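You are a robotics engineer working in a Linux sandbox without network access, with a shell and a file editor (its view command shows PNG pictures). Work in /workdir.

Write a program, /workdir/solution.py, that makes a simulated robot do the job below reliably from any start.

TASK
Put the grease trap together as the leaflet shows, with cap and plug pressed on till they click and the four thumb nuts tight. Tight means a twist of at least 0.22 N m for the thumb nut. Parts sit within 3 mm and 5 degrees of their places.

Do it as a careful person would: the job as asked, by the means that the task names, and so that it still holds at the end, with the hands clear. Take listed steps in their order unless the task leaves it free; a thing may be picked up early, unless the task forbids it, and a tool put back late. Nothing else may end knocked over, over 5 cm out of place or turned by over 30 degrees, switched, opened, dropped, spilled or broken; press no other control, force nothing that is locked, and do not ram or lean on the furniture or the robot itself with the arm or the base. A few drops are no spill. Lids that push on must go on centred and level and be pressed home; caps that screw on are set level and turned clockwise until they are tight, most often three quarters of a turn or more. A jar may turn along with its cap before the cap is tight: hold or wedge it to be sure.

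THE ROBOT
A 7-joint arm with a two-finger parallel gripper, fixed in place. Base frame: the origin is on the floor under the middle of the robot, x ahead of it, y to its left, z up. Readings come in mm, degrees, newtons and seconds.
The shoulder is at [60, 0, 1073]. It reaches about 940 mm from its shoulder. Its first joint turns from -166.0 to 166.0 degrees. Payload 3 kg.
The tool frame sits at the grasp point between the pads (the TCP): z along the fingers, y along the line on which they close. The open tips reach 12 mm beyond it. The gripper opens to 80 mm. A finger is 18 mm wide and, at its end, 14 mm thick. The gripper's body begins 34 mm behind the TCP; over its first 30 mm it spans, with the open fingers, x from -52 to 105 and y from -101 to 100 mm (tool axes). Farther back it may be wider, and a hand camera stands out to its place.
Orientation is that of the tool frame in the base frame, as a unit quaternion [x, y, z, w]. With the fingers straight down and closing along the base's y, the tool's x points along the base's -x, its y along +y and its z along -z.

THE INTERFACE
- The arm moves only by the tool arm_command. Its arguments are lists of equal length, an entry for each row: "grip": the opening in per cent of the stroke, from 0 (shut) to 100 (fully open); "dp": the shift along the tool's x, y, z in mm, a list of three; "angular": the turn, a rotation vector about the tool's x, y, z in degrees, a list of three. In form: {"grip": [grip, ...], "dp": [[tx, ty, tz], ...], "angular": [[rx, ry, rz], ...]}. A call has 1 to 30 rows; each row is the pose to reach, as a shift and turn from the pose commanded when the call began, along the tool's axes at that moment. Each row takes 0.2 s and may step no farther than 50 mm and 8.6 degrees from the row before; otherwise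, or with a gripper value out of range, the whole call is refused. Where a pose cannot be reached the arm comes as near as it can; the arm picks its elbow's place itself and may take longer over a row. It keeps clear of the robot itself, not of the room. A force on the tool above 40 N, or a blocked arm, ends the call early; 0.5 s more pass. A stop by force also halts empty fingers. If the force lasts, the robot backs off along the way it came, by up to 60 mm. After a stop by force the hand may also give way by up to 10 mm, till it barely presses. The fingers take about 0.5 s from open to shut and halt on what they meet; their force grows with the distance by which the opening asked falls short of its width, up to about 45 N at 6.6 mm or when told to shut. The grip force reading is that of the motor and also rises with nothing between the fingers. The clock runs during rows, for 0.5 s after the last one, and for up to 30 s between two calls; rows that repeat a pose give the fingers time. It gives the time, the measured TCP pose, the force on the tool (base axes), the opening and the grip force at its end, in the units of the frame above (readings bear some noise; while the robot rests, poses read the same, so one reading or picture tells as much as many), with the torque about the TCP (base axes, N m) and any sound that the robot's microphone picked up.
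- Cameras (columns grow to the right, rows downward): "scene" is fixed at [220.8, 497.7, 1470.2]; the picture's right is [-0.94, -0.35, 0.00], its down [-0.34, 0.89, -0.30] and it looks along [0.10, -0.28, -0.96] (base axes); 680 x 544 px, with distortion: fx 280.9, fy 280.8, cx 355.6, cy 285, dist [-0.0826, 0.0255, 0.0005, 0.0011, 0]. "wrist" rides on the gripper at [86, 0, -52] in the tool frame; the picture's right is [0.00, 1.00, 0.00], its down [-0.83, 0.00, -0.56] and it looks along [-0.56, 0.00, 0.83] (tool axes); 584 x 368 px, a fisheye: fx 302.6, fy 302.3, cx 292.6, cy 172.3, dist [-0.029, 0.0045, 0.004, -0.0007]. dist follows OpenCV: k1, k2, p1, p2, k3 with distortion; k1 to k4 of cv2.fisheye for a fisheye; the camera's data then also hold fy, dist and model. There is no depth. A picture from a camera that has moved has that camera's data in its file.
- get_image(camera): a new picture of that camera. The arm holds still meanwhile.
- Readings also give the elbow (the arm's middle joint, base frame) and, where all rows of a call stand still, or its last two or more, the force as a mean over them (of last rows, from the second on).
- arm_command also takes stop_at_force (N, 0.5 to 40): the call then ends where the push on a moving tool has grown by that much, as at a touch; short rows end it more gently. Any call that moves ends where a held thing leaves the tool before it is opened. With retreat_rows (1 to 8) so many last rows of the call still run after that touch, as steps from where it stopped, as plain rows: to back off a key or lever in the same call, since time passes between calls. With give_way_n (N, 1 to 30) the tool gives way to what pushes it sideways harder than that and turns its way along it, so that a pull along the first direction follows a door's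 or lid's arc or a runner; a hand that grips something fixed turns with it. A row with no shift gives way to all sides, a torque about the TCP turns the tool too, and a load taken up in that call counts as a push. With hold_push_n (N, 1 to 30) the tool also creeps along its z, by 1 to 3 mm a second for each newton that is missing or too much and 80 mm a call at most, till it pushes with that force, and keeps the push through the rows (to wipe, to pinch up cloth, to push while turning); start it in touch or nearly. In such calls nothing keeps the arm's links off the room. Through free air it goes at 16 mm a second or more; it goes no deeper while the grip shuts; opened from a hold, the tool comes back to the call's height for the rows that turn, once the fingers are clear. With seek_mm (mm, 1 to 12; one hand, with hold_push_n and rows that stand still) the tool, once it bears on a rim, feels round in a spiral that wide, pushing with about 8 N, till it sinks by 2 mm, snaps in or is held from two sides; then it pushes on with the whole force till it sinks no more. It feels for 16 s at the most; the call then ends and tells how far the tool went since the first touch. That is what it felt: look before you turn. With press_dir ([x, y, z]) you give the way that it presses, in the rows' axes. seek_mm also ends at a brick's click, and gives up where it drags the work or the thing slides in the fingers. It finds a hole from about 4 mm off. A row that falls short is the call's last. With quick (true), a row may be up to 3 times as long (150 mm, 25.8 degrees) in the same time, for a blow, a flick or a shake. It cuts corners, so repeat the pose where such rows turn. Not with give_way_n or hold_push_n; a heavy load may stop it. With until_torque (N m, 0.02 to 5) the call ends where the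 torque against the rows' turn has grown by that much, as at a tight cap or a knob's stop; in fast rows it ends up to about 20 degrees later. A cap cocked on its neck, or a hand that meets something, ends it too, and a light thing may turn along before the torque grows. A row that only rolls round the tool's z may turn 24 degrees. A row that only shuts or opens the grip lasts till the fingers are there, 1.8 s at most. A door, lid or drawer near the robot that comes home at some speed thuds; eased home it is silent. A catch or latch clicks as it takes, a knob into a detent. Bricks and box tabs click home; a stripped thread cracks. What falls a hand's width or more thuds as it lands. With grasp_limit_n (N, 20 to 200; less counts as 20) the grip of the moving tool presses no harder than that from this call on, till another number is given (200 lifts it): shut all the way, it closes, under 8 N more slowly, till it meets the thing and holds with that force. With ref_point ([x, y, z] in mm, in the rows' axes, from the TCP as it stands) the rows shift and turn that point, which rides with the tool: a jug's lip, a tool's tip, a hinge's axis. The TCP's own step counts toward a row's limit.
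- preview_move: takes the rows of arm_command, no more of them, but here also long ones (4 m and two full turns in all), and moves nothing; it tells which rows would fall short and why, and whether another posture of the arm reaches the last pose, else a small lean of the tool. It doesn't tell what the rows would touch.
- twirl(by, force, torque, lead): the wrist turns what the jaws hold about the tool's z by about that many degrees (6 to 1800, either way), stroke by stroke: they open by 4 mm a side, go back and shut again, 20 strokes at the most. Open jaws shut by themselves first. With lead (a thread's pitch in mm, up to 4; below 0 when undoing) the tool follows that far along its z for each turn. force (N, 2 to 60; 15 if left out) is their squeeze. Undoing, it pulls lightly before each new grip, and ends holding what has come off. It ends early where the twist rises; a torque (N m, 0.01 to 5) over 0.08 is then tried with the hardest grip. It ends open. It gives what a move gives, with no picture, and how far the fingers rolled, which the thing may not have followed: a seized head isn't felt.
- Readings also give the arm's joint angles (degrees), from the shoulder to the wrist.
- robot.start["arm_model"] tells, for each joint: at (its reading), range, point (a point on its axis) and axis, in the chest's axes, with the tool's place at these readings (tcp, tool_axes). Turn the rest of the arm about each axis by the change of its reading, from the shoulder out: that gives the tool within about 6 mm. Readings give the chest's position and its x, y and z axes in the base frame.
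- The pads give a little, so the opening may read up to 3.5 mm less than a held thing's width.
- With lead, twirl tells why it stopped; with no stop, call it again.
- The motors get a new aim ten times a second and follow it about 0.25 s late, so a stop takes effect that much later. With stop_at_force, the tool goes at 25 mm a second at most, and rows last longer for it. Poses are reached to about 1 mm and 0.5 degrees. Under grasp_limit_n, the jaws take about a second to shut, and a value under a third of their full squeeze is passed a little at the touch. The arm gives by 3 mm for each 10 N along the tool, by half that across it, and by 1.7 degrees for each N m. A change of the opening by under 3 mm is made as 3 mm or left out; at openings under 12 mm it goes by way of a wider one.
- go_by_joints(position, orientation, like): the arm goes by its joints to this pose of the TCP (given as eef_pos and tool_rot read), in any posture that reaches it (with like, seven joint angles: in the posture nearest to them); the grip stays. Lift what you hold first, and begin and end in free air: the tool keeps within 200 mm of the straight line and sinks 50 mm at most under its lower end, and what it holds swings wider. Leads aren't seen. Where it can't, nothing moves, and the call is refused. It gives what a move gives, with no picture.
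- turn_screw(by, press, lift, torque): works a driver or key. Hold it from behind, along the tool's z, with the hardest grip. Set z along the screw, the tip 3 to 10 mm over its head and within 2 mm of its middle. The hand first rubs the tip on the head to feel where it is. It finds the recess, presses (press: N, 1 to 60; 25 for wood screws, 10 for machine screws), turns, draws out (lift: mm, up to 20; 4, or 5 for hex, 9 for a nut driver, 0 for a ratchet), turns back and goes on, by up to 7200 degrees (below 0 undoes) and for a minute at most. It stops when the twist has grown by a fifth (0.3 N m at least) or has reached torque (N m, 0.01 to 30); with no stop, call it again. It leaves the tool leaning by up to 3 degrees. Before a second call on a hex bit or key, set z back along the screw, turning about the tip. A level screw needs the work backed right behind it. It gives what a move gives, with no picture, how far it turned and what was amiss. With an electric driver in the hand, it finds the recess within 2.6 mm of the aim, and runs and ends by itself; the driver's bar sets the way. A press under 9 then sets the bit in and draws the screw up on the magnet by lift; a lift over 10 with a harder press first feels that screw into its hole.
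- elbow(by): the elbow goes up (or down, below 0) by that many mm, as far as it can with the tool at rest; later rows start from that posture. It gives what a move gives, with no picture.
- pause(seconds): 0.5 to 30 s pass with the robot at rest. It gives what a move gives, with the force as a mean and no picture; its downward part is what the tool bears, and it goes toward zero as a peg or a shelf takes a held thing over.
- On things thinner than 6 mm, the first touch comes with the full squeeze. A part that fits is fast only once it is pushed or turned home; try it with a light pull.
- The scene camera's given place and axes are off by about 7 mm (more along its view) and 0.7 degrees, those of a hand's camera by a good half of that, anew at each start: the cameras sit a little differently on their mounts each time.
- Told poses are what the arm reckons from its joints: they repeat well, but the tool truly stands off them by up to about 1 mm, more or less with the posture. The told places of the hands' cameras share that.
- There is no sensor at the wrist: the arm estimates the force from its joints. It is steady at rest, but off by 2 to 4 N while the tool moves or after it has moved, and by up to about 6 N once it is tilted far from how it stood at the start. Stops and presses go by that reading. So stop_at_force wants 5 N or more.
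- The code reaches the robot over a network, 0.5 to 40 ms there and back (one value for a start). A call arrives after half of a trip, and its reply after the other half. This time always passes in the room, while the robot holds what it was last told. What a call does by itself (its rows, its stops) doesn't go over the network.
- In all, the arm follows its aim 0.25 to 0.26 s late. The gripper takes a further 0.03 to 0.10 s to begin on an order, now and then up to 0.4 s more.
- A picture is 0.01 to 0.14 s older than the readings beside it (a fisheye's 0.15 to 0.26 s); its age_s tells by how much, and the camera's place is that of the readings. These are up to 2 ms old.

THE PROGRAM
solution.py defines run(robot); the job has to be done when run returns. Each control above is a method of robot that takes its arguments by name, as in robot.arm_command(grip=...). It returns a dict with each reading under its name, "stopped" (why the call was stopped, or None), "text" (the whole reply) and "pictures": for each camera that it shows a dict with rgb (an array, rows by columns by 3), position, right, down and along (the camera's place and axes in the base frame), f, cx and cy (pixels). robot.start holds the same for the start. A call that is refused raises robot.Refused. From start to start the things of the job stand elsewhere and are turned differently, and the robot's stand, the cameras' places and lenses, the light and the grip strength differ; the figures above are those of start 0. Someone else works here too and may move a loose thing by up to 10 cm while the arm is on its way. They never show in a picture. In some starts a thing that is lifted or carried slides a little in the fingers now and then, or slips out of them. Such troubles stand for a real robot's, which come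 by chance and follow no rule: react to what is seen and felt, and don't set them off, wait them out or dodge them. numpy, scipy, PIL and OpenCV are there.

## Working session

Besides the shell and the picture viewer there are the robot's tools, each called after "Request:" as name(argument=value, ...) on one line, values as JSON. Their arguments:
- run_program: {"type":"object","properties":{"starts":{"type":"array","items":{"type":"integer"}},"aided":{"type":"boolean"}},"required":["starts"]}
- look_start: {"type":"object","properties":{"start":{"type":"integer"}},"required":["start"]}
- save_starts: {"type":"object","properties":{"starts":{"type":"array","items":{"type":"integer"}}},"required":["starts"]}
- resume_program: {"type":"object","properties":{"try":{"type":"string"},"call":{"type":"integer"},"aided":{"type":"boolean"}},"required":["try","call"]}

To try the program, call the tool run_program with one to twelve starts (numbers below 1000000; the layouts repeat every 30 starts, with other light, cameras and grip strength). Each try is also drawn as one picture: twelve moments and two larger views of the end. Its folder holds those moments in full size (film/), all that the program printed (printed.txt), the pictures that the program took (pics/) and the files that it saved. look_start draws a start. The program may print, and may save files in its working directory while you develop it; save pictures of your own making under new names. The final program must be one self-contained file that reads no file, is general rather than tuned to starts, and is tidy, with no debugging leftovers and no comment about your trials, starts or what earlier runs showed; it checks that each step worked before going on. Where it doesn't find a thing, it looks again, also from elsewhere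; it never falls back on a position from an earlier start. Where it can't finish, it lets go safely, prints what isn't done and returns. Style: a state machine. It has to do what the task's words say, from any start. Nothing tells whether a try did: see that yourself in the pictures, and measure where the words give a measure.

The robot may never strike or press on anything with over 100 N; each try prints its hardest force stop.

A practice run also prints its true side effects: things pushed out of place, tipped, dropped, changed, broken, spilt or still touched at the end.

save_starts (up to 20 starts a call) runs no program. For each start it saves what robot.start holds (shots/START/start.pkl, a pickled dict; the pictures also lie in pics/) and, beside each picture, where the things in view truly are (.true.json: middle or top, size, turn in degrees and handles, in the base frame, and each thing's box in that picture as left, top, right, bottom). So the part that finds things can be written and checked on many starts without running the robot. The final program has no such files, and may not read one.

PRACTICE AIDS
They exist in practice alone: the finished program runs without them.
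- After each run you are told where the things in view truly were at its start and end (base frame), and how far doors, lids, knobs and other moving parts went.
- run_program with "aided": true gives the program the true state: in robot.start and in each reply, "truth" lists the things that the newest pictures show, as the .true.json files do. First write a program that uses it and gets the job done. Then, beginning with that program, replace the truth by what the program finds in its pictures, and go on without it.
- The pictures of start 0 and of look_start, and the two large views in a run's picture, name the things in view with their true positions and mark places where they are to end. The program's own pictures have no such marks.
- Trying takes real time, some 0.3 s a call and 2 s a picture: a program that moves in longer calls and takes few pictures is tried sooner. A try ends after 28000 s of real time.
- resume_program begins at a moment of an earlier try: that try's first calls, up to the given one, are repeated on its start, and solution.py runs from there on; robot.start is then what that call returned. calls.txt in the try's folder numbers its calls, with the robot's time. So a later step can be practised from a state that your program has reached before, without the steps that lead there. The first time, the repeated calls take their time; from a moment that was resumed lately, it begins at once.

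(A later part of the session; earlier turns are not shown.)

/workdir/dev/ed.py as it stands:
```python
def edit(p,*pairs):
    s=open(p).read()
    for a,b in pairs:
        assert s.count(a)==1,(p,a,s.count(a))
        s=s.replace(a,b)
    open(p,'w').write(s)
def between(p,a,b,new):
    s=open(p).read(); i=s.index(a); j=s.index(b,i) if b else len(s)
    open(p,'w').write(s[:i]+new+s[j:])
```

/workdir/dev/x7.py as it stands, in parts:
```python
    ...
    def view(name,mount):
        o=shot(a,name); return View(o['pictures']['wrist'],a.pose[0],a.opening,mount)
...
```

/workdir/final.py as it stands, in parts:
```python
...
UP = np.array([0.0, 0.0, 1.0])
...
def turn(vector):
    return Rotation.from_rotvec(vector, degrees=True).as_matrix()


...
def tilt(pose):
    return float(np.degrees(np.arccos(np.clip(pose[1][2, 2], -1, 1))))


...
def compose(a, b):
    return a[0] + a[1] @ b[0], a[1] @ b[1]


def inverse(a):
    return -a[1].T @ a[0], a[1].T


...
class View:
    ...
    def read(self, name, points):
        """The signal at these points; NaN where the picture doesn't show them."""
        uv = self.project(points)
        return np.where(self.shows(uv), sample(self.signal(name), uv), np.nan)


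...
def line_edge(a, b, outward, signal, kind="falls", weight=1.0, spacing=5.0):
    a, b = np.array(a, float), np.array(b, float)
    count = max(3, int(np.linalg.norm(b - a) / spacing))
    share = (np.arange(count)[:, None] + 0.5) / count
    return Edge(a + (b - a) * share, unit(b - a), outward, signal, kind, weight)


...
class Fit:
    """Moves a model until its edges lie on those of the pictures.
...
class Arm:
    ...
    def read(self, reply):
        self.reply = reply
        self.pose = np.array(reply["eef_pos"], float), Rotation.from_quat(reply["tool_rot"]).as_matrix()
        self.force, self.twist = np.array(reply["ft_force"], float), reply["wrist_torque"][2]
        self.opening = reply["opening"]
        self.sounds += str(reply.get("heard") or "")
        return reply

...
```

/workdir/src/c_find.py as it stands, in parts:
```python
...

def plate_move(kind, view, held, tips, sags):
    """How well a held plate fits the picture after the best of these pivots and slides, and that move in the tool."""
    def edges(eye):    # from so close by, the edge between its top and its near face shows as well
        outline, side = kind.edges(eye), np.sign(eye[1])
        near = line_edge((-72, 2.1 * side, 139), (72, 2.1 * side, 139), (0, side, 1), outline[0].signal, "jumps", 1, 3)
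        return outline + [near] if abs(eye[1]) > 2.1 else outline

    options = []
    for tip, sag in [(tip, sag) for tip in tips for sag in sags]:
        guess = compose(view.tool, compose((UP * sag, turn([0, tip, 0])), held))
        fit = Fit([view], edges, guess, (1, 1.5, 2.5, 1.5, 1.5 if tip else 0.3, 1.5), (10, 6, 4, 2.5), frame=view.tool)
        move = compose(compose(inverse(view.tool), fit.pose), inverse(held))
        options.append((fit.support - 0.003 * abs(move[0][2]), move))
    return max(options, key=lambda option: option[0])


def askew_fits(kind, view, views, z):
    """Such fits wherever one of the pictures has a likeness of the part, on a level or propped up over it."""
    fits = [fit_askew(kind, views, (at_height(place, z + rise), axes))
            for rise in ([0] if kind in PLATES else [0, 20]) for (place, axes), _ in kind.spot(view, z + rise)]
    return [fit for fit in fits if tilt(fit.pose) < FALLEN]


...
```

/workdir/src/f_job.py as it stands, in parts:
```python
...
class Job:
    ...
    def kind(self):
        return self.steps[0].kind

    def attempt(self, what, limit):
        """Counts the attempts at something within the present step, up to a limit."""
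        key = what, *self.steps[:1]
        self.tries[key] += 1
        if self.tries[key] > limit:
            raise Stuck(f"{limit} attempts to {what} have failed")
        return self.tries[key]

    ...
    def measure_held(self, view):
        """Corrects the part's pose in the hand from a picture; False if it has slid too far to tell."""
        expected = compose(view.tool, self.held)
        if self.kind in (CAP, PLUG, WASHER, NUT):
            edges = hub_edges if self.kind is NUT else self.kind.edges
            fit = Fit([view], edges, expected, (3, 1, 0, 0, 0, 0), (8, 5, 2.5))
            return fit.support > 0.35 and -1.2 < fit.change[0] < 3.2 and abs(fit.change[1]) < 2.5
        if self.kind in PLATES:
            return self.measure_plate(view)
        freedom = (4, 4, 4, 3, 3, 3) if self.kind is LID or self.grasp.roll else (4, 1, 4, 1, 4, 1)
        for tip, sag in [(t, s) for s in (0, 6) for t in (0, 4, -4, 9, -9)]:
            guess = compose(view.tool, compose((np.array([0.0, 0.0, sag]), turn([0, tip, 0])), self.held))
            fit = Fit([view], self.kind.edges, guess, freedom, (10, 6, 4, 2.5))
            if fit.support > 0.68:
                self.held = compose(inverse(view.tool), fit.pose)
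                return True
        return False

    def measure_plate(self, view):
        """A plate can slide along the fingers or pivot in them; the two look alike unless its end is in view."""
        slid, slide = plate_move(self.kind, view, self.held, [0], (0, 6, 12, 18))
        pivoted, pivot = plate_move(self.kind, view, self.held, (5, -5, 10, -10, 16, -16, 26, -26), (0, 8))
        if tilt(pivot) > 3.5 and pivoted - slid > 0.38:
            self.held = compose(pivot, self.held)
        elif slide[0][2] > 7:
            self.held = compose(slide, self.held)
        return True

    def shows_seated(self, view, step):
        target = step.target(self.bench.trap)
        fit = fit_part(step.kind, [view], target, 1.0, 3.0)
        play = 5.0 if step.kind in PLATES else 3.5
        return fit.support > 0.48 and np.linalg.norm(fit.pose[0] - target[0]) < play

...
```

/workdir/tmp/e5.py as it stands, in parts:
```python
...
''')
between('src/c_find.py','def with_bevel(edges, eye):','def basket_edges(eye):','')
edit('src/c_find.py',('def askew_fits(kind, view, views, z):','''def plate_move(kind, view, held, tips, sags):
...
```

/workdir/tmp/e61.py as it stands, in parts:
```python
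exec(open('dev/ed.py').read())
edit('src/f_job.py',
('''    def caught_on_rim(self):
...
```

```bash
cd /workdir && for s in 243 245; do echo == $s; awk '/\] approach scum/,/Not finished/' runs/060_start$s/log.txt | grep -vE "noted|track_trap|view sup|look v|truth (screen|weir)|seat_fits" | cut -c1-170 | uniq | head -30; done
```

```text
== 243
[204s c88 247r] approach scum plate at [724.1 296.4 748. ] tilt 0 pitch -4 roll 0 off 0 slant 0 swerve 0 aside False spin -71 room 12
      fit_part approach [724.4 296.2 748. ] tilt 0 [ 0.3  0.1  0.   0.   0.  -0.2] sup 0.90 shown 1.00
[219s c91 257r] take scum plate 
[230s c95 269r] bring scum plate held [ -9.1   0.  131.1] open 4.0 F [-1.3  0.6 -3. ]
      >> 236.8 [ 508.3  468.  1076.7] [-0.1 -0.7 -2.3] open 0.0 ['stopped in row 30: the held thing left the tool; the commanded pose is now the measured one']
[237s c96 277r] lost scum plate at [ 508.3  468.  1076.7] local [ 56.4   3.8 336.7]
      truth scum plate [495.0, 461.0, 796.0] tilt 90 local [70.8 -0.4 56. ]
[242s c100 283r] check scum plate sounds 
      truth scum plate [495.0, 461.0, 796.0] tilt 90 local [70.8 -0.4 56. ]
      fit_part shows_seated [503.9 468.8 751.1] tilt 0 [ 0.6 -1.   3.1  0.   0.  -0.8] sup 0.34 shown 1.00
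      truth scum plate [495.0, 461.0, 796.0] tilt 90 local [70.6  0.  56. ]
      fit_part shows_seated [503.5 469.4 748. ] tilt 0 [-0.2 -0.4  0.   0.   0.   0.1] sup 0.16 shown 1.00
      truth scum plate [495.0, 461.0, 796.0] tilt 90 local [70.2 -0.1 56. ]
      truth scum plate [495.0, 461.0, 796.0] tilt 90 local [70.5 -0.2 56. ]
      fit_part shows_seated [505.3 469.4 748.9] tilt 0 [ 1.2  1.   0.9  0.   0.  -0.3] sup 0.12 shown 1.00
[261s c111 298r] retake scum plate 
      truth scum plate [495.0, 461.0, 796.0] tilt 90 local [70.1  0.1 56. ]
      truth scum plate [495.0, 461.0, 796.0] tilt 90 local [70.2  0.  56. ]
[268s c117 306r] find scum plate 
      truth scum plate [495.0, 461.0, 796.0] tilt 90 local [70.2  0.  56. ]
      fit_part confirm [ 916.6 -159.9  748. ] tilt 0 [-6.2 -2.4  0.   0.   0.   0.6] sup 0.09 shown 1.00
[283s c124 326r] find scum plate 
      truth scum plate [495.0, 461.0, 796.0] tilt 90 local [70.2  0.  56. ]
      fit_part confirm [946.1 -14.6 748. ] tilt 0 [-5.8  9.6  0.   0.   0.   0. ] sup 0.18 shown 0.96
[293s c128 335r] find scum plate 
      truth scum plate [495.0, 461.0, 796.0] tilt 90 local [70.2  0.  56. ]
      fit_part confirm [ 872.7 -111.8  748.9] tilt 19 [-0.2 -0.2  0.   0.   0.  -0.3] sup 0.29 shown 1.00
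[303s c132 345r] find scum plate 
[303s c132 345r] search scum plate 
[309s c134 350r] find scum plate 
== 245
[184s c84 234r] approach scum plate at [809.  345.5 748. ] tilt 0 pitch -12 roll 0 off 15 slant 0 swerve 0 aside False spin 128 room 12
      fit_part approach [809.1 345.5 748. ] tilt 0 [0. 0. 0. 0. 0. 0.] sup 1.00 shown 1.00
[196s c87 241r] take scum plate 
[206s c91 252r] bring scum plate held [-12.5   0.  131.4] open 3.9 F [-1.2 -0.2  0. ]
      >> 209.4 [ 648.3  428.3 1077.2] [-1.5 -0.7  0.9] open 0.0 ['heard: thud', 'stopped in row 12: the held thing left the tool; the commanded pose is now the measured o
[209s c92 256r] lost scum plate at [ 648.3  428.3 1077.2] local [148.2  58.9 337.2]
      truth scum plate [571.0, 647.0, 785.0] tilt 129 local [-62.9 154.9  45. ]
[213s c96 260r] check scum plate sounds thud
      truth scum plate [571.0, 647.0, 785.0] tilt 129 local [-62.9 154.9  45. ]
      fit_part shows_seated [542.5 451.6 745.1] tilt 0 [-0.9 -0.6 -2.9  0.   0.  -0.4] sup 0.15 shown 1.00
      truth scum plate [571.0, 647.0, 785.0] tilt 129 local [-62.5 155.3  45. ]
      fit_part shows_seated [543.5 452.9 748. ] tilt 0 [ 0.3 -0.  -0.   0.   0.   0. ] sup 0.04 shown 1.00
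      truth scum plate [571.0, 647.0, 785.0] tilt 129 local [-62.6 154.9  45. ]
      fit_part shows_seated [543.3 452.5 748. ] tilt 0 [ 0. -0.  0.  0.  0. -0.] sup 0.00 shown 1.00
      truth scum plate [571.0, 647.0, 785.0] tilt 129 local [-62.9 155.   45. ]
[234s c107 277r] retake scum plate 
      truth scum plate [571.0, 647.0, 785.0] tilt 129 local [-63.6 154.9  45. ]
      truth scum plate [571.0, 647.0, 785.0] tilt 129 local [-63.7 154.7  45. ]
[241s c113 286r] find scum plate 
      truth scum plate [571.0, 647.0, 785.0] tilt 129 local [-63.7 154.7  45. ]
      fit_part confirm [946.  106.4 748. ] tilt 0 [0. 0. 0. 0. 0. 0.] sup 0.00 shown 0.91
[255s c120 298r] find scum plate 
      truth scum plate [571.0, 647.0, 785.0] tilt 129 local [-63.7 154.7  45. ]
      fit_part confirm [1012.9  -25.8  748. ] tilt 0 [ 2.4 -1.6  0.   0.   0.   0.5] sup 0.01 shown 0.77
[266s c124 313r] find scum plate 
[266s c124 313r] search scum plate 
[272s c126 319r] find scum plate 
      truth scum plate [571.0, 647.0, 785.0] tilt 129 local [-63.7 154.7  45. ]
      fit_part confirm [ 896.  -231.8  748. ] tilt 0 [-2.4  0.7  0.   0.   0.   0.2] sup 0.03 shown 0.95
[279s c130 327r] find scum plate 
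```

```bash
cd /workdir && grep -B14 -A8 "\] lost washer" runs/060_start246/log.txt | cut -c1-200
```

```text
      fit_part shows_seated [471.1 586.4 896.9] tilt 0 [-0.1 -0.1 -0.1  0.   0.   0. ] sup 0.60 shown 1.00
[596s c272 617r] go_on washer 
[596s c272 617r] find washer 
    look v057_find [ 259.7  306.3 1040. ] spin -0 err [0.2 0.  0. ] q3 12.2
    look v058_find [ 356.6  326.8 1039.8] spin 99 err [ 0.2  0.1 -0.2] q3 -5.9
      noted wash(764,62)0.19
      noted
      fit_part confirm [297.5 364.4 740. ] tilt 0 [0.2 0.3 0.  0.  0.  0. ] sup 0.81 shown 1.00
[603s c276 624r] approach washer at [297.5 364.4 740. ] tilt 0 pitch 0 roll 0 off 0 slant 0 swerve 0 aside False spin 10 room 9
    look v059_approach [297.5 365.3 803.7] spin 10 err [-0.   0.9  0. ] q3 5.3
      fit_part approach [297.2 365.  740. ] tilt 0 [-0.3  0.6  0.   0.   0.   0. ] sup 0.83 shown 1.00
      view sup 0.83
[615s c279 632r] take washer 
      >> 625.1 [296.6 365.1 887.9] [-2.5 -1.   0.7] open 0.0 ['heard: thud', 'stopped in row 6: the held thing left the tool; the commanded pose is now the measured one']
[625s c283 642r] lost washer at [296.6 365.1 887.9] local [ -48.4 -182.1  147.9]
      >> 625.9 [296.7 365.1 887.5] [-2.4 -0.8  0.6] open 0.0 ['heard: thud']
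    look v060_lost [ 258.8  306.6 1080. ] spin 0 err [0.3 0.2 0. ] q3 8.7
      truth nylon washer [472.0, 586.0, 902.0] tilt 0 local [-79.2  98.3 162. ]
      truth nylon washer [164.0, -27.0, 50.0] tilt 180 local [ 133.3 -554.  -690. ]
      truth nylon washer [386.0, 330.0, 744.0] tilt 0 local [  39.9 -144.2    4. ]
      truth nylon washer [697.0, 407.0, 744.0] tilt 0 local [206.7 129.4   4. ]
      noted wash(767,64)0.30 thum(700,29)0.20 wash(-141,633F)0.28 wash(683,19F)0.24
[630s c288 649r] find washer 
```

```bash
cd /workdir && for d in runs/0[2-6]*; do [ -f $d/log.txt ] || continue; s=$(grep SUMMARY $d/log.txt); case "$s" in *FORCED*|*"[sag"*|*"[x"*) continue;; esac; t=$(echo $s | awk '{print int($4)}'); [ "${t:-0}" -gt 1300 ] || continue; echo "$d $(echo $s | cut -d' ' -f6- | sed 's/Stuck(//; s/attempts to//' | cut -c1-130)"; done > tmp/full.txt; wc -l < tmp/full.txt; grep -c lost tmp/full.txt; grep lost tmp/full.txt | cut -c6-
```

```text
119
29
023_start121 tow:dip tow:dip lost:washer left 0
023_start138 back_off:screen lost:washer search:washer search:washer search:washer STUCK:'18  follow a faint sighting have failed') step_back:t
023_start143 lost:washer back_off:washer back_off:washer back_off:washer back_off:washer back_off:washer back_off:washer back_off:washer step_b
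027_start130 lost:weir retake:weir search:weir search:weir search:weir search:weir STUCK:'3  search for it have failed') draw_out:scum draw_out
027_start142 lost:basket tow:dip lost:plug set_down:plug set_down:plug draw_out:washer set_down:washer left 0
027_start144 lost:plug set_down:plug set_down:plug left 0
033_start122 back_off:washer back_off:washer draw_out:thumb lost:thumb retake:thumb set_down:thumb set_down:thumb set_down:thumb set_down:thumb
033_start140 lost:dip retake:dip search:dip search:dip search:dip STUCK:'18  follow a faint sighting have failed') left 0
033_start145 lost:weir tighten:thumb tighten:thumb tighten:thumb STUCK:'3  tighten it have failed') left 0
033_start148 search:screen lost:thumb left 0
039_start152 search:screen lost:dip back_off:washer left 0
039_start155 lost:cap retake:cap set_down:cap set_down:cap left 0
039_start158 unscrew:thumb draw_out:thumb lost:thumb retake:thumb step_back:thumb retake:washer search:washer search:washer back_off:washer sea
039_start161 back_off:cap lost:lid lost:thumb left 0
050_start162 lost:washer retake:washer left 0
050_start171 set_down:washer set_down:washer lost:thumb left 0
050_start177 lost:lid draw_out:lid set_down:lid left 0
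051_start162 draw_out:scum lost:scum retake:dip back_off:dip retake:dip back_off:dip retake:dip back_off:dip retake:dip back_off:dip retake:dip
051_start166 search:screen lost:plug set_down:plug set_down:thumb lost:thumb set_down:thumb lost:thumb left 0
051_start176 tow:dip lost:thumb retake:thumb set_down:thumb left 0
051_start181 search:screen lost:basket tow:dip tow:dip tow:dip set_down:plug back_off:plug left 0
051_start186 search:screen lost:scum retake:scum search:scum STUCK:'30  find it have failed') retake:dip back_off:dip retake:dip back_off:dip r
054_start211 search:screen lost:basket tow:dip tow:dip lost:cap search:cap search:cap search:cap search:cap STUCK:'3  search for it have failed
054_start220 draw_out:scum lost:scum retake:scum retake:scum back_off:scum retake:scum search:scum STUCK:'30  find it have failed') draw_out:li
057_start228 step_back:thumb retake:washer lost:washer retake:washer lost:washer retake:washer lost:washer retake:washer lost:washer retake:was
057_start234 lost:scum left 0
060_start243 lost:scum retake:scum search:scum STUCK:'30  find it have failed') retake:dip search:dip search:dip search:dip STUCK:Stuck('18 att
060_start245 lost:scum retake:scum search:scum STUCK:"the arm's way is blocked") set_down:washer left 0
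060_start246 lost:washer search:washer back_off:washer search:washer search:washer back_off:washer STUCK:'18  follow a faint sighting have fail
```

```bash
cd /workdir && ls runs/060_start243/v0[23]* runs/060_start245/v0[23]* | xargs -n1 basename | tr '\n' ' '; cat dev/show.py
```

```text
v020_approach.pkl v021_bring.pkl v022_check.pkl v023_find.pkl v024_find.pkl v025_approach.pkl v026_lost.pkl v027_check.pkl v028_check.pkl v029_check.pkl v030_check.pkl v031_retake.pkl v032_retake.pkl v033_retake.pkl v034_find.pkl v035_find.pkl v036_find.pkl v037_find.pkl v038_find.pkl v039_find.pkl v020_bring.pkl v021_check.pkl v022_find.pkl v023_find.pkl v024_approach.pkl v025_lost.pkl v026_check.pkl v027_check.pkl v028_check.pkl v029_check.pkl v030_retake.pkl v031_retake.pkl v032_retake.pkl v033_find.pkl v034_find.pkl v035_find.pkl v036_find.pkl v037_search.pkl v038_find.pkl v039_find.pkl import sys,pickle,cv2,numpy as np
# show.py out scale cols files...
out,sc,cols=sys.argv[1],float(sys.argv[2]),int(sys.argv[3]); ims=[]
for f in sys.argv[4:]:
    rot=f.endswith('@'); f=f.rstrip('@')
    crop=None
    if ':' in f: f,c=f.split(':'); crop=list(map(int,c.split(',')))
    if f.endswith('pkl'):
        im=pickle.load(open(f,'rb'))['pic']['rgb']; im=(im if im.ndim==3 else cv2.imdecode(im,1))[:,:,::-1].copy()
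    else: im=cv2.imread(f)
    if crop: im=im[crop[1]:crop[3],crop[0]:crop[2]]
    if rot: im=im[::-1,::-1]
    im=cv2.resize(im,None,fx=sc,fy=sc,interpolation=cv2.INTER_CUBIC if sc>1 else cv2.INTER_AREA); cv2.putText(im,f.split('/')[-1][:-4],(4,16),0,.55,(0,255,255),1); ims.append(im)
H=max(i.shape[0] for i in ims);W=max(i.shape[1] for i in ims)
ims=[cv2.copyMakeBorder(i,0,H-i.shape[0],0,W-i.shape[1],0) for i in ims]
while len(ims)%cols: ims.append(np.zeros_like(ims[0]))
cv2.imwrite(out,np.vstack([np.hstack(ims[k:k+cols]) for k in range(0,len(ims),cols)]))
```

```bash
cd /workdir && python3 dev/show.py tmp/o.png 0.9 3 runs/060_start243/v026_lost.pkl runs/060_start243/v028_check.pkl runs/060_start243/v032_retake.pkl runs/060_start245/v025_lost.pkl runs/060_start245/v031_retake.pkl runs/060_start245/v032_retake.pkl; for d in 027_start130 033_start145 051_start186 057_start234 059_start211 033_start140 054_start211 023_start138; do echo == $d; grep -A4 "\] lost " runs/$d/log.txt | grep -E "lost [a-z]|truth" | grep -v "look v" | cut -c1-120 | head -5; done
```

```text
== 027_start130
[164s c67 237r] lost weir plate at [ 521.4  478.9 1066.9] local [  6.3 -45.4 326.9]
      truth screen plate [516.0, 548.0, 818.0] tilt 0 local [-45.9   0.1  78. ]
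      truth weir plate [556.0, 505.0, 918.0] tilt 42 local [ 12.7  -2.6 178. ]
[755s c316 942r] lost scum plate at [578.  455.5 966. ] local [ 62.6 -21.7 226. ]
      truth screen plate [516.0, 548.0, 817.0] tilt 0 local [-46.5   0.9  77. ]
== 033_start145
[149s c67 214r] lost weir plate at [816.7 228.8 908.4] local [ 47.  291.  168.4]
      truth screen plate [656.0, 489.0, 818.0] tilt 0 local [-47.  -0.  78.]
      truth weir plate [816.0, 228.0, 817.0] tilt 0 local [ 48.1 291.   77. ]
      truth scum plate [830.0, 264.0, 817.0] tilt 0 local [ 11.6 278.3  77. ]
== 051_start186
[217s c90 268r] lost scum plate at [ 544.7  400.2 1076.3] local [102.2  17.6 336.3]
      truth screen plate [427.0, 492.0, 818.0] tilt 0 local [-46.    0.2  78. ]
      truth weir plate [463.0, 456.0, 818.0] tilt 0 local [ 4.9 -0.1 78. ]
      truth scum plate [516.0, 429.0, 860.0] tilt 67 local [ 61.5  17.9 120. ]
[1212s c464 1293r] lost lid at [153.9 706.2 857.5] local [-391.1  -39.8  117.5]
== 057_start234
[210s c89 221r] lost scum plate at [720.6 258.9 913.6] local [326.7  41.6 173.6]
      truth screen plate [427.0, 492.0, 818.0] tilt 0 local [-46.    0.7  78. ]
      truth weir plate [464.0, 455.0, 818.0] tilt 0 local [ 6.4  0.4 78. ]
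      truth scum plate [718.0, 264.0, 818.0] tilt 2 local [321.2  43.4  78. ]
== 059_start211
[177s c95 175r] lost screen plate at [284.4 633.3 984.3] local [-46.1 -51.  244.3]
      truth screen plate [320.0, 669.0, 818.0] tilt 0 local [-45.9  -0.6  78. ]
      truth weir plate [644.0, 479.0, 817.0] tilt 0 local [318.   92.4  77. ]
      truth scum plate [681.0, 490.0, 817.0] tilt 0 local [336.6 126.2  77. ]
[217s c113 204r] lost weir plate at [ 357.6  632.4 1074.1] local [  6.2  -0.6 334.1]
== 033_start140
[350s c154 439r] lost dip pipe at [ 569.8  492.2 1033.7] local [ 99.5  -0.5 293.7]
      truth dip pipe [565.0, 497.0, 828.0] tilt 6 local [92.8 -0.5 88. ]
      truth pipe cap [548.0, 214.0, 753.0] tilt 0 local [ 280.8 -212.7   13. ]
== 054_start211
[327s c151 438r] lost basket at [501.3 408.7 838.3] local [265.7 -57.5  98.3]
      truth strainer basket [501.0, 409.0, 779.0] tilt 0 local [265.2 -57.5  39. ]
[634s c252 783r] lost cap at [430.8 383.1 973.3] local [ 233.2 -125.1  233.3]
      truth pipe cap [-54.0, -901.0, 20.0] tilt 90 local [  792.8 -1378.4  -720. ]
== 023_start138
[586s c254 643r] lost washer at [209.6 475.3 888.4] local [ -85.9 -226.8  148.4]
      truth nylon washer [613.0, 449.0, 744.0] tilt 0 local [215.1  43.1   4. ]
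      truth nylon washer [405.0, 251.0, 744.0] tilt 0 local [ 211.1 -244.     4. ]
```

View /workdir/tmp/o.png

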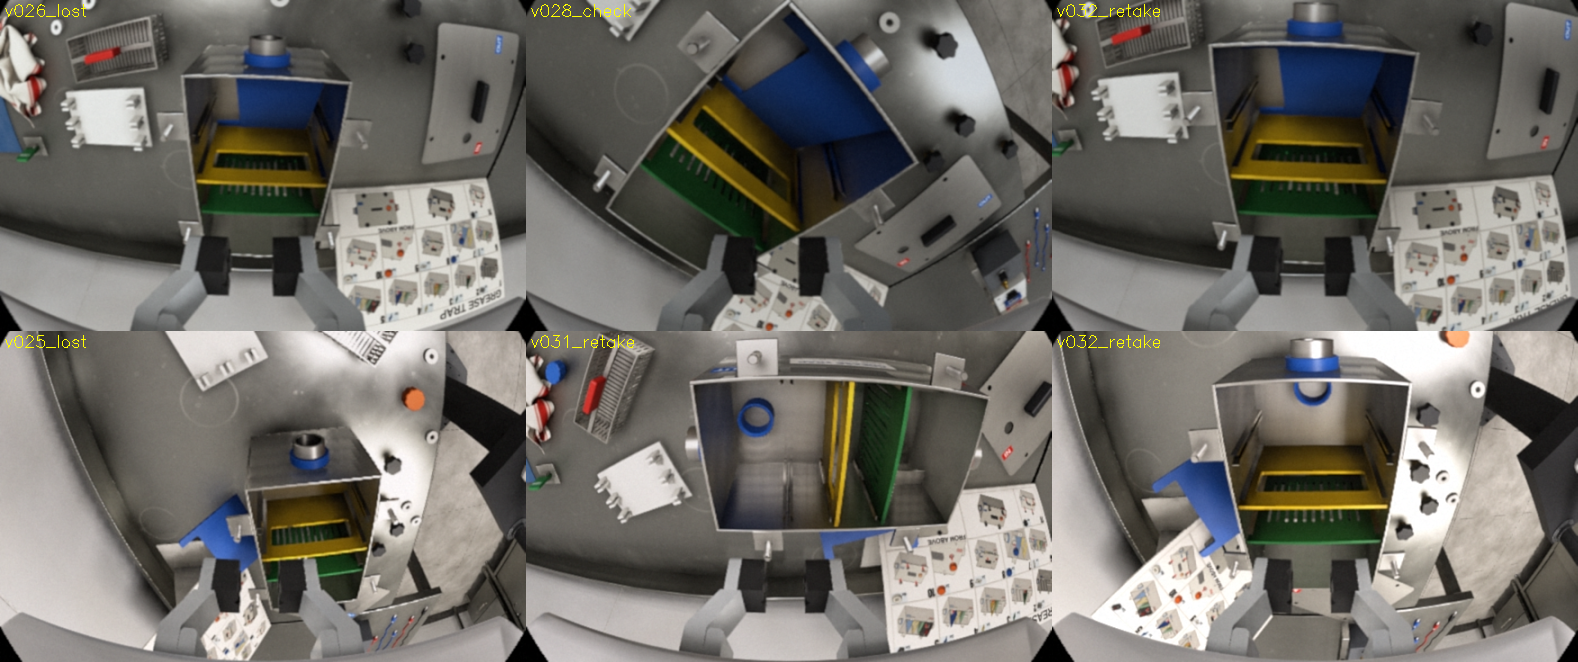

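```bash
cd /workdir && cat > tmp/e62.py <<'EOF'
exec(open('dev/ed.py').read())
between('src/f_job.py','    def measure_plate(self, view):','    def shows_seated','')
edit('src/f_job.py',
('''            return self.measure_plate(view)
''','''            self.held = compose(plate_pivot(self.kind, view, self.held), self.held)
            return True
'''))
between('src/c_find.py','def plate_move(','def askew_fits','''def plate_pivot(kind, view, held):
    """How a plate has pivoted in the fingers. A slide along them looks much alike, so a pivot must fit far better."""
    def edges(eye):    # from so close by, the edge between its top and its near face shows as well
        outline, side = kind.edges(eye), np.sign(eye[1])
        near = line_edge((-72, 2.1 * side, 139), (72, 2.1 * side, 139), (0, side, 1), outline[0].signal, "jumps", 1, 3)
        return outline + [near] if abs(eye[1]) > 2.1 else outline

    def rated(tip, sag):
        guess = compose(view.tool, compose((UP * sag, turn([0, tip, 0])), held))
        fit = Fit([view], edges, guess, (1, 1.5, 2.5, 1.5, 1.5 if tip else 0.3, 1.5), (10, 6, 4, 2.5), frame=view.tool)
        move = compose(compose(inverse(view.tool), fit.pose), inverse(held))
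        return fit.support - 0.003 * abs(move[0][2]), move

    slid = max(rated(0, sag)[0] for sag in (0, 6, 12, 18))
    pivots = [rated(way * tip, sag) for tip in (5, 10, 16, 26) for way in (1, -1) for sag in (0, 8)]
    pivoted, move = max(pivots, key=lambda pivot: pivot[0])
    return move if tilt(move) > 3.5 and pivoted > slid + 0.38 else (0 * UP, np.eye(3))


''')
EOF
python3 tmp/e62.py; sh dev/mk.sh; python3 dev/lint.py; cat dev/ed.py; sed -n 126,150p src/f_job.py; sed -n 40,330p src/e_plan.py
```

```text
undefined set()
unused set()
lines 2141 long 0
def edit(p,*pairs):
    s=open(p).read()
    for a,b in pairs:
        assert s.count(a)==1,(p,a,s.count(a))
        s=s.replace(a,b)
    open(p,'w').write(s)
def between(p,a,b,new):
    s=open(p).read(); i=s.index(a); j=s.index(b,i) if b else len(s)
    open(p,'w').write(s[:i]+new+s[j:])
            self.bench.note(view)
        return thing.confirm(self.views, thing.kind in self.bench.astray) and thing in self.bench.things

    def measure_held(self, view):
        """Corrects the part's pose in the hand from a picture; False if it has slid too far to tell."""
        expected = compose(view.tool, self.held)
        if self.kind in (CAP, PLUG, WASHER, NUT):
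            edges = hub_edges if self.kind is NUT else self.kind.edges
            fit = Fit([view], edges, expected, (3, 1, 0, 0, 0, 0), (8, 5, 2.5))
            return fit.support > 0.35 and -1.2 < fit.change[0] < 3.2 and abs(fit.change[1]) < 2.5
        if self.kind in PLATES:
            self.held = compose(plate_pivot(self.kind, view, self.held), self.held)
            return True
        freedom = (4, 4, 4, 3, 3, 3) if self.kind is LID or self.grasp.roll else (4, 1, 4, 1, 4, 1)
        for tip, sag in [(t, s) for s in (0, 6) for t in (0, 4, -4, 9, -9)]:
            guess = compose(view.tool, compose((np.array([0.0, 0.0, sag]), turn([0, tip, 0])), self.held))
            fit = Fit([view], self.kind.edges, guess, freedom, (10, 6, 4, 2.5))
            if fit.support > 0.68:
                self.held = compose(inverse(view.tool), fit.pose)
                return True
        return False

    def shows_seated(self, view, step):
        target = step.target(self.bench.trap)
        fit = fit_part(step.kind, [view], target, 1.0, 3.0)
# ---------------------------------------------------------------- where the loose things are


SURE = 0.35                  # the belief at which a thing counts as found


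@dataclass(eq=False)
class Thing:
    kind: Kind
    pose: tuple
    belief: float = 0.0      # grows with each sighting, fades when it should have been seen
    distance: float = 1e4    # from the camera when its pose was measured
    visits: int = 0
    failed: list = field(default_factory=list)    # the hand's poses in grasps that came to nothing

    @property
    def middle(self):
        return middle_of(self.kind, self.pose)

    @property
    def fallen(self):
        return tilt(self.pose) > FALLEN

    @property
    def level(self):
        """The height of what it rests on."""
        return (ON_LID if self.middle[2] > ON_LID else TABLE) if self.fallen else self.pose[0][2]

    def covers(self, points, margin=1.0):
        return np.all(np.abs(carry(inverse(self.pose), points)[..., :2]) < self.kind.extent[1, :2] + margin, axis=-1)

    def confirm(self, views, astray):
        """Measures its pose from several sides, upright unless it is astray; False if the pictures don't show it."""
        kind = self.kind
        fit = fit_part(kind, views, standing(*self.middle[:2], z=self.level) if self.fallen else self.pose, 6.0)
        if astray and kind.tilts and fit.support < 0.9:
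            lying = fit_fallen(kind, views, self.middle, bearing(self.pose[1][:, 2]), self.level)
            fit = lying if lying.support > max(fit.support + 0.05, 0.55) else fit
            leaning = fit_part(kind, views, fit.pose, 3.0, 4.0, 12.0, (7, 5, 4, 2.5))
            sunk = carry(leaning.pose, kind.body)[:, 2].min() < self.level - 4
            fit = leaning if leaning.support > max(fit.support + 0.15, 0.75) and not sunk else fit
        if astray and kind.period and (fit.support < 0.7 or tilt(self.pose) > 0.1):
            leaning = fit_askew(kind, views, self.pose)
            fit = leaning if tilt(leaning.pose) < FALLEN and leaning.support > fit.support + 0.05 else fit
        self.visits += 1
        if fit.support < 0.5 or fit.shown < 0.3:
            self.belief *= 0.2
            return False
        self.pose, self.belief, self.distance = fit.pose, 1.5, 400.0
        return True


@dataclass
class Bench:
    trap: tuple = None
    things: list = field(default_factory=list)
    done: list = field(default_factory=list)      # the steps whose parts are fitted
    astray: set = field(default_factory=set)      # the kinds that may have fallen over, or onto the lid
    vacant: list = field(default_factory=list)    # things as they stood before they were taken
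    last_foot: np.ndarray = None                  # where the foot was of the part that left the hand last

    def wanted(self, kind):
        return kind.count - sum(step.kind is kind for step in self.done)

    def ranked(self, kind):
        return sorted((thing for thing in self.things if thing.kind is kind), key=lambda thing: -thing.belief)

    def found(self, kind):
        return [thing for thing in self.ranked(kind)[:self.wanted(kind)] if thing.belief > SURE]

    def assembly(self):
        fitted = [carry(step.target(self.trap), step.kind.body) for step in self.done]
        return np.vstack([carry(self.trap, TRAP.body), *fitted])

    def obstacles(self, but=None):
        """Points on all that is in the way, or in the way of taking this thing."""
        loose = [carry(thing.pose, thing.kind.body) for kind in PARTS for thing in self.found(kind) if thing is not but]
        rack = [carry(thing.pose, RACK) for thing in self.vacant + self.things
                if thing.kind in PLATES and thing.belief > SURE]
        points = np.vstack([self.assembly(), *loose, *([] if but and but.kind in PLATES else rack)])
        return points[(points[:, 2] > but.level + 1) & ~but.covers(points)] if but in self.things else points

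    def hides(self, eye, point):
        """Whether the trap stands between the eye and a point on the bench."""
        heights = np.linspace(point[2], max(ON_LID, point[2]), 8)[:, None]
        sight = carry(inverse(self.trap), point + (eye - point) * (heights - point[2]) / (eye[2] - point[2]))
        return bool(np.all(np.abs(sight[1:, :2]) < (RIM_X + 10, RIM_Y + 10), axis=1).any()
                    or not self.wanted(LID) and np.all(np.abs(sight[-1, :2]) < (LID_X + 10, LID_Y + 10)))

    def in_sight(self, view, thing):
        top = thing.middle + UP * thing.kind.height / 2
        way, length = unit(top - view.eye), np.linalg.norm(top - view.eye)
        if way[2] > -0.6 or not view.shows(view.project(carry(thing.pose, thing.kind.body))).all():
            return False
        offset = self.obstacles(thing) - view.eye
        return not np.any((offset @ way < length) & (np.linalg.norm(np.cross(offset, way), axis=1) < 20))

    def possible(self, thing):
        """Whether a loose thing can be where it seems to be."""
        offset = np.abs(carry(inverse(self.trap), thing.middle)[:2])
        if thing.level > ON_LID - 5:
            seats = [step.target(self.trap)[0] for step in self.done if step.kind is thing.kind]
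            return np.all(offset < (LID_X, LID_Y)) and all(apart(seat, thing.middle) > 15 for seat in seats)
        rack = [place for place in self.vacant if place.kind in PLATES]
        if thing.kind not in PLATES and any(place.covers(thing.middle, 20) for place in rack):
            return False
        hosts = [host for kind in (LID, BASKET) for host in self.found(kind) if host is not thing and host.belief > 1]
        return np.any(offset > (RIM_X, RIM_Y)) and not any(host.covers(thing.middle) for host in hosts)

    def note(self, view):
        """Takes in what a picture shows of the parts that are still wanted."""
        for kind in filter(self.wanted, PARTS):
            astray, seen = kind in self.astray, []
            levels = [kind.foot] + [ON_LID] * (astray and not self.wanted(LID))
            for pose, score in [sighting for z in levels for sighting in sightings(kind, view, z, fallen=astray)]:
                new = Thing(kind, pose)
                same = [t for t in self.ranked(kind) if np.linalg.norm(t.middle - new.middle) < max(14, kind.size / 3)]
                thing = same[0] if same else new
                self.things += [] if same else [thing]
                thing.belief = min(thing.belief + score - 0.25, 1.5)
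                distance = np.linalg.norm(pose[0] - view.eye) / score
                if distance < 1.3 * thing.distance:
                    thing.pose, thing.distance = pose, distance
                seen.append(thing)
            for thing in self.ranked(kind):
                if thing not in seen and self.in_sight(view, thing):
                    thing.belief = 0.5 * thing.belief - 0.05
        self.things = [thing for thing in self.things if thing.belief > 0 and self.possible(thing)]

    def taken(self, thing):
        self.things = [other for other in self.things if np.linalg.norm(other.middle - thing.middle) > 20]
        if thing.level == thing.kind.foot and not thing.fallen:
            self.vacant.append(replace(thing))


# ---------------------------------------------------------------- planning grasps

ROOMY = 12.0                 # clearance beyond which more is no better
OVER_ALL = TABLE + 205.0     # nothing of the job reaches this high
HOVER = 50.0                 # over a grasp, for the last look
HOPELESS, DETOUR = 300.0, 40.0    # costs: of what can't be done, and of setting a part down on the way
SPINS = np.arange(-95.0, 190.0, 5.0)
JAW_PLAY = 12.0              # how much wider than a part the jaws open for it


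def hand_boxes(gap):
    """The gripper, the way that its jaws shut and its camera as boxes (low corner, high corner) in the tool's frame."""
    boxes = [((-26, -103, -126), (26, 103, -34)), ((-52, -19, -98), (105, 19, -39)), ((-33, -35, -110), (33, 35, -45)),
             ((-45, -45, -200), (45, 45, -105)), ((-26, -92, -150), (26, 0, -126))]
    inner = max(gap - JAW_PLAY, 0.0) / 2
    for thick, back, front in ((15, -4, 12), (21, -20, -4), (27, -34, -20)):
        outer = gap / 2 + thick
        boxes += [((-10, inner, back), (10, outer, front)), ((-10, -outer, back), (10, -inner, front))]
    return np.array(boxes, float)


BODY_CORNERS = np.vstack([corners(*box) for box in hand_boxes(0)[:2]])


def box_distance(boxes, pose, points):
    """How far the nearest point is from boxes that stand at a pose; below zero if it is inside."""
    local = carry(inverse(pose), points).T
    beyond = np.abs(local[:, None] - boxes.mean(1).T[..., None]) - np.ptp(boxes, axis=1).T[..., None] / 2
    deepest = beyond.max(0).min(initial=ROOMY)
    return deepest if deepest < 0 else np.sqrt((np.maximum(beyond, 0) ** 2).sum(0).min(initial=ROOMY ** 2))


def forearm_distance(pose, points):
    """How far the nearest point is from the wrist and the forearm, which stands out to its left."""
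    down = pose[1][:, 2]
    back = pose[0] - WRIST_BACK * down
    left = unit(np.cross(down, SHOULDER - back))
    inward = np.cross(left, down)
    wrist = back + WRIST_SIDE * inward
    span = np.linalg.norm(SHOULDER - wrist)
    rise = np.degrees(np.arccos(min((FOREARM ** 2 + span ** 2 - UPPER_ARM ** 2) / (2 * FOREARM * span), 1.0))) + 10
    forearm = turn(left * rise) @ unit(SHOULDER - wrist)
    offset = points[points[:, 2] > min(back[2], wrist[2]) - 110] - wrist
    beside, least = offset @ left, ROOMY
    flat = offset - beside[:, None] * left
    for way, length, right_end, left_end in ((forearm, 200, 20, 138), (-inward, WRIST_SIDE, -56, 56)):
        radial = np.linalg.norm(flat - np.clip(flat @ way, 0, length)[:, None] * way, axis=1) - 54
        beyond = np.array([radial, np.maximum(right_end - beside, beside - left_end)])
        least = np.where(beyond.max(0) < 0, beyond.max(0), np.hypot(*np.maximum(beyond, 0))).min(initial=least)
    tube = offset - np.clip(offset @ forearm, 120, 380)[:, None] * forearm
    return min(least, np.linalg.norm(tube, axis=1).min(initial=1e3) - 60)


def clearance(poses, gap, points, kind=None, held=None, floor=TABLE):
    """The least distance between the points and the hand, the wrist and what is held, over these poses."""
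    boxes = hand_boxes(gap)
    least = min(ROOMY, carry(poses[0], BODY_CORNERS)[:, 2].min() - floor)
    spread = np.hypot(*(points - poses[0][0]).T[:2])
    for pose in poses:
        drift = apart(pose[0], poses[0][0])
        if held:
            part = compose(pose, held)
            near = points[(spread < drift + kind.size + 70) & (points[:, 2] > part[0][2] - 40)]
            least = min(least, box_distance(kind.extent[None], part, near))
        near = points[(spread < drift + 190) & (points[:, 2] > pose[0][2] - 30)]
        least = min(least, box_distance(boxes, pose, near))
        least = min(least, forearm_distance(pose, points))
        if least < -8:
            break
    return least


def crowding(room):
    return (ROOMY - room) ** 2 / 8 + (60.0 if room < 1.5 else 0.0)


def strain(pose):
    """A cost for standing at the end of the arm's reach or of the wrist's turn."""
    if not in_reach(pose):
        return HOPELESS
    spin = to_polar(pose)[3]
    return 0.3 * max(wrist_distance(pose) - 700, 0.0) + 0.01 * abs(spin - 10) + 0.5 * max(abs(spin - 45) - 145, 0.0)


@dataclass
class Grasp:
    thing: Thing
    turn: float              # the hand's heading, counted from the thing's x if it has one
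    pitch: float = 0.0
    roll: float = 0.0
    offset: float = 0.0
    slant: float = 0.0       # 0 if the way in and out is upright, 1 if it runs along the fingers
    swerve: float = 0.0      # how much that way leads to the hand's left
    aside: bool = False      # the thing has to be set down and taken again before it can be fitted

    def pose(self, aligned=False):
        """The hand's pose; aligned leaves out the roll, which the thing follows once it is gripped."""
        thing, kind, lean = self.thing, self.thing.kind, np.radians([self.pitch, self.roll])
        heading = self.turn + (bearing(thing.pose[1][:, 0]) if kind.period else 0.0)
        aim = carry(thing.pose, UP * (kind.waist if thing.fallen else kind.hold)) + yawed(heading)[:, 0] * self.offset
        dip = 12 * np.cos(lean).prod() + np.abs(np.sin(lean)) @ [9.0, (kind.width + JAW_PLAY) / 2 + 15]
        return (at_height(aim, max(aim[2], thing.level + (2.0 if thing.fallen else kind.floor) + dip)),
                hand_axes(heading, self.pitch, 0.0 if aligned else self.roll))

    def held(self):
        """The thing's pose in the tool's frame. The jaws take out a lean; a round thing is turned like the hand."""
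        pose, kind = self.thing.pose, self.thing.kind
        if not self.thing.fallen:
            length = pose[1][:, 0] if kind.period else yawed(self.turn)[:, 0]
            across = unit(np.cross(UP, length))
            axes = np.column_stack([length, across, np.cross(length, across)])
            pose = carry(pose, UP * kind.hold) - axes[:, 2] * kind.hold, axes
        return compose(inverse(self.pose(aligned=True)), pose)

    def way_out(self, low=0.0, high=None):
        """The hand's poses from one height over the grasp to another, by default till all is cleared."""
        place, axes = self.pose()
        high = max(OVER_ALL - self.thing.level, HOVER) if high is None else high
        drift = self.slant * (axes[:, 2] / axes[2, 2] - UP) + self.swerve * at_height(axes[:, 1], 0.0)
        return [drawn_in((place + UP * rise + drift * max(rise - 10, 0.0), axes))
                for rise in np.linspace(low, high, int((high - low) / 18) + 2)]

    def room(self, way, points):
        return clearance(way, self.thing.kind.width + JAW_PLAY, points, self.thing.kind, self.held(), self.thing.level)

    def righting(self):
        """The tilt that is left when the hand's pitch has brought the thing nearest to upright, and that pitch."""
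        axis = yawed(-self.turn) @ self.thing.pose[1][:, 2]
        upright = self.pitch + np.degrees(np.arctan2(axis[0], axis[2]))
        pitches = range(-56, 47, 2) if self.thing.kind is PIPE else range(-46, 27, 2)
        return min((abs(wrap(upright - pitch)), pitch) for pitch in pitches)


def hand_at(step, trap, held, yaw, over=0.0):
    """The hand's pose when the part is so far over its seat, tilted no more than the arm's length asks for."""
    place, axes = shifted(step.target(trap, yaw), UP * over)
    for lean in np.arange(0.0, step.lean + 0.1, 0.5):
        pose = compose((place, turn(-lean * yawed(azimuth(place))[:, 1]) @ axes), inverse(held))
        if wrist_distance(pose) < WRIST_FAR - 3:
            break
    return pose


def longest_run(flags):
    best, first = (0, 0), 0
    for k, flag in enumerate(flags):
        first = first if flag else k + 1
        best = max(best, (first, k + 1), key=lambda run: run[1] - run[0])
    return best


def plan_placing(step, bench, held, earlier=None):
    """The cost of setting a part that is held like this, and the turns about its seat to use, the first one first."""
    kind, seat, points = step.kind, step.target(bench.trap), bench.assembly()
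    points = points[points[:, 2] > seat[0][2] + 1]
    yaws = np.arange(0, 360, kind.period) if kind.period else azimuth(seat[0]) + SPINS[::-1] - bearing(seat[1][:, 0])
```

```bash
cd /workdir && sed -n 330,480p src/e_plan.py
```

```text
    yaws = np.arange(0, 360, kind.period) if kind.period else azimuth(seat[0]) + SPINS[::-1] - bearing(seat[1][:, 0])
    costs = np.zeros(len(yaws))
    for k, yaw in enumerate(yaws):
        way = [hand_at(step, bench.trap, held, yaw, step.early + over) for over in (0, 15, 30)]
        cost = max(strain(way[0]), strain(hand_at(step, bench.trap, held, yaw, step.hover)))
        costs[k] = cost + crowding(clearance(way, kind.width + JAW_PLAY, points)) if cost < HOPELESS else cost
    if kind is not NUT:
        best = np.argmin(costs + (0.0 if earlier is None else 0.1 * np.abs(wrap(yaws - earlier))))
        return costs[best], yaws[[best]]
    first, last = longest_run(costs < 40)
    if last - first <= 10:
        return HOPELESS, yaws
    return np.mean(costs[first:last]) + 300 / (last - first), yaws[first:last]


def turns_for(thing):
    """The headings of the hand that a thing's shape leaves open."""
    if thing.kind.period:
        return 0.0, 180.0
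    if thing.fallen and tilt(thing.pose) < 150:
        return bearing(thing.pose[1][:, 2]) + np.array([0.0, 180.0])
    return azimuth(thing.pose[0]) + np.arange(-100, 201, 10)


def best_grasp(bench, things, leans, further_cost):
    """The cheapest of the grasps with these leans, (cost, pitch, roll, offset), and a clear way; or None."""
    least, best = HOPELESS, None
    obstacles = {thing: bench.obstacles(thing) for thing in things}
    for lean_cost, *lean in sorted(leans):
        for thing in things if lean_cost < least else []:
            for cost, turn_ in sorted((lean_cost + strain(Grasp(thing, t, *lean).pose()), t) for t in turns_for(thing)):
                grasp = Grasp(thing, turn_, *lean)
                if cost >= least:
                    break
                cost += further_cost(grasp) + 10 * max(1.0 - thing.belief, 0.0)
                cost += 25 * sum(angle_between(grasp.pose(), pose) < 15 for pose in thing.failed)
                bound = cost + crowding(grasp.room([grasp.pose()], obstacles[thing])) if cost < least else cost
                for slant, swerve in [(s, w) for w in (0, 0.3, -0.3) for s in ((0, 1) if any(lean[:2]) else (0,))]:
                    grasp = Grasp(thing, turn_, *lean, slant, swerve)
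                    way = grasp.way_out() if bound < least - 0.5 else []
                    if way and all(wrist_distance(pose) >= WRIST_NEAR for pose in way):
                        total = cost + crowding(grasp.room(way, obstacles[thing])) + 10 * abs(swerve)
                        least, best = (total, grasp) if total < least else (least, best)
    return best


def plan_grasp(step, bench, things):
    """The best way to take one of these things so that it can be set in its place, if need be by way of the bench."""
    kind, known = step.kind, {}
    if things[0].fallen:
        return plan_righting(bench, things[0])

    def placing_cost(grasp):
        key = grasp.pitch, grasp.roll, grasp.offset, grasp.turn if kind.period else 0
        if key not in known:
            own_room = box_distance(hand_boxes(0)[:2], inverse(grasp.held()), kind.body)
            height = grasp.pose()[0][2] - grasp.thing.level
            overlap = kind.height + 12 - height - kind.width / 2 * abs(np.sin(np.radians(grasp.roll)))
            askew = (grasp.roll or grasp.offset) and not kind.period
            cost = HOPELESS if askew else plan_placing(step, bench, grasp.held())[0]
            aside = not kind.period and cost > DETOUR
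            cost = HOPELESS if grasp.roll and overlap < 5 else DETOUR if aside else cost
            known[key] = crowding(own_room) + cost, aside
        return known[key]

    offsets = np.linspace(-kind.leeway, kind.leeway, 7) if kind.leeway else [0.0, -7.0, 7.0]
    leans = [(0.5 * abs(p) + 1.5 * abs(r) + 6 * abs(o) / max(offsets), p, r, o)
             for p in range(-44, 45 if step.tows else 29, 4) for r in range(-18, 19, 3) for o in offsets
             if kind.leeway or o * p <= 0]
    best = best_grasp(bench, [t for t in things if not t.fallen], leans, lambda grasp: placing_cost(grasp)[0])
    return best and replace(best, aside=placing_cost(best)[1])


def plan_righting(bench, thing):
    """The grasp across a fallen part that lets the hand turn it farthest towards upright."""
    if thing.kind is PIPE and bench.last_foot is not None:    # its ends look alike, but it topples away from its foot
        flipped = compose(thing.pose, (UP * PIPE.height, turn([0, 180, 0])))
        thing.pose = min(thing.pose, flipped, key=lambda pose: apart(pose[0], bench.last_foot))
    leans = [(0.1 * abs(p) + 1.5 * abs(r), p, r, 0.0) for p in range(-46, 27, 4) for r in (0, -6, 6)]
    best = best_grasp(bench, [thing], leans, lambda grasp: grasp.righting()[0] + 0.1 * abs(grasp.righting()[1]))
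    return best and replace(best, aside=True)


def narrowness(place, points):
    """A cost for using a place that has come free; those of the large parts lie well within the bench."""
    point = place.pose[0]
    return (crowding(min(np.hypot(*(points - point).T[:2]).min() / 10, ROOMY)) + 6.0 * (place.kind.size < 50)
            + strain((point + UP * 15, hand_axes(azimuth(point)))) / 10)


def plan_set_down(bench, grasp):
    """Where to put down what is held: a round part on the roomiest place that has come free, others where they were."""
    kind, points = grasp.thing.kind, bench.obstacles()
    if kind.period:
        return grasp
    costs = {Thing(kind, standing(*place.pose[0][:2]), 1.0, failed=place.failed): narrowness(place, points)
             for place in bench.vacant if place.kind not in PLATES}
    pitch = grasp.righting()[1] if grasp.thing.fallen else grasp.pitch
    return best_grasp(bench, list(costs), [(0.0, pitch, 0.0, 0.0)], lambda other: costs[other.thing]) or grasp


def awkwardness(bench, washer):
    """A cost for taking this washer once the lid is on."""
    later = replace(bench, done=leaflet(bench.trap)[:-2 * len(STUDS)], things=bench.things + [washer])
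    grasp = best_grasp(later, [washer], [(0.1 * abs(p), p, 0.0, 0.0) for p in (0, 8, 16)], lambda grasp: 0.0)
    if not grasp:
        return HOPELESS
    return crowding(grasp.room(grasp.way_out(), later.obstacles(washer))) + 0.1 * abs(grasp.pitch)


def plan_towing(bench, washer, hand, held):
    """The hand's poses while the pipe draws a washer, in a line or a bow, to a place where it will be easy to take."""
    (start, axes), points = compose(hand, held), bench.obstacles(washer)
    least, best = HOPELESS, [hand]
    for length in range(40, 270, 20):
        for shift in [yawed(azimuth(start) + way)[:, 0] * length for way in range(90, 271, 6)]:
            options = []
            for spin, bow in [(s, b) for s in (0, 20, -20) for b in (0, 0.2, -0.2)]:
                poses = [compose((start + shift * share + np.cross(UP, shift) * bow * np.sin(np.pi * share),
                                  yawed(spin * share) @ axes), inverse(held))
                         for share in np.linspace(0, 1, length // 15 + 1)]
                cost = length / 40 + 5 * abs(bow) + max(map(strain, poses))
                room = clearance(poses[::-1], PIPE.width, points, PIPE, held) if cost < least else 0.0
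                options.append((cost + crowding(room), poses))
            cost, poses = min(options, key=lambda option: option[0])
            if cost < min(least, 25):
                cost += awkwardness(bench, Thing(WASHER, standing(*(start + shift)[:2]), 1.5))
                least, best = (cost, poses) if cost < least else (least, best)
    return best


def plan_press(step, bench, gap):
    """The hand's pose when its finger tips rest on the part and that is home."""
    top = step.target(bench.trap)[0] + UP * step.kind.height
    points = bench.assembly()
    options = []
    for pitch in (0.0, 4.0, 8.0, 12.0):
        for spin in SPINS[::2]:
            axes = hand_axes(azimuth(top) + spin, pitch)
            pose = top - 12 * axes[:, 2] + UP * 9 * np.sin(np.radians(pitch)), axes
            options.append((pitch + strain(pose) + crowding(clearance([pose], gap, points)), pose))
    return min(options, key=lambda option: option[0])[1]


# ---------------------------------------------------------------- screwing a nut down

THREAD_PITCH = 1.25
LEAST_RUN = 1350.0           # degrees; a nut that binds earlier has jammed on its stud
SNUG_RUN = 2130.0            # it is about to bear on its washer
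FULL_RUN = 2450.0            # by then it has to be down
TIGHT = 0.42                 # N m; well over the 0.22 asked for, as the torque is only estimated
```

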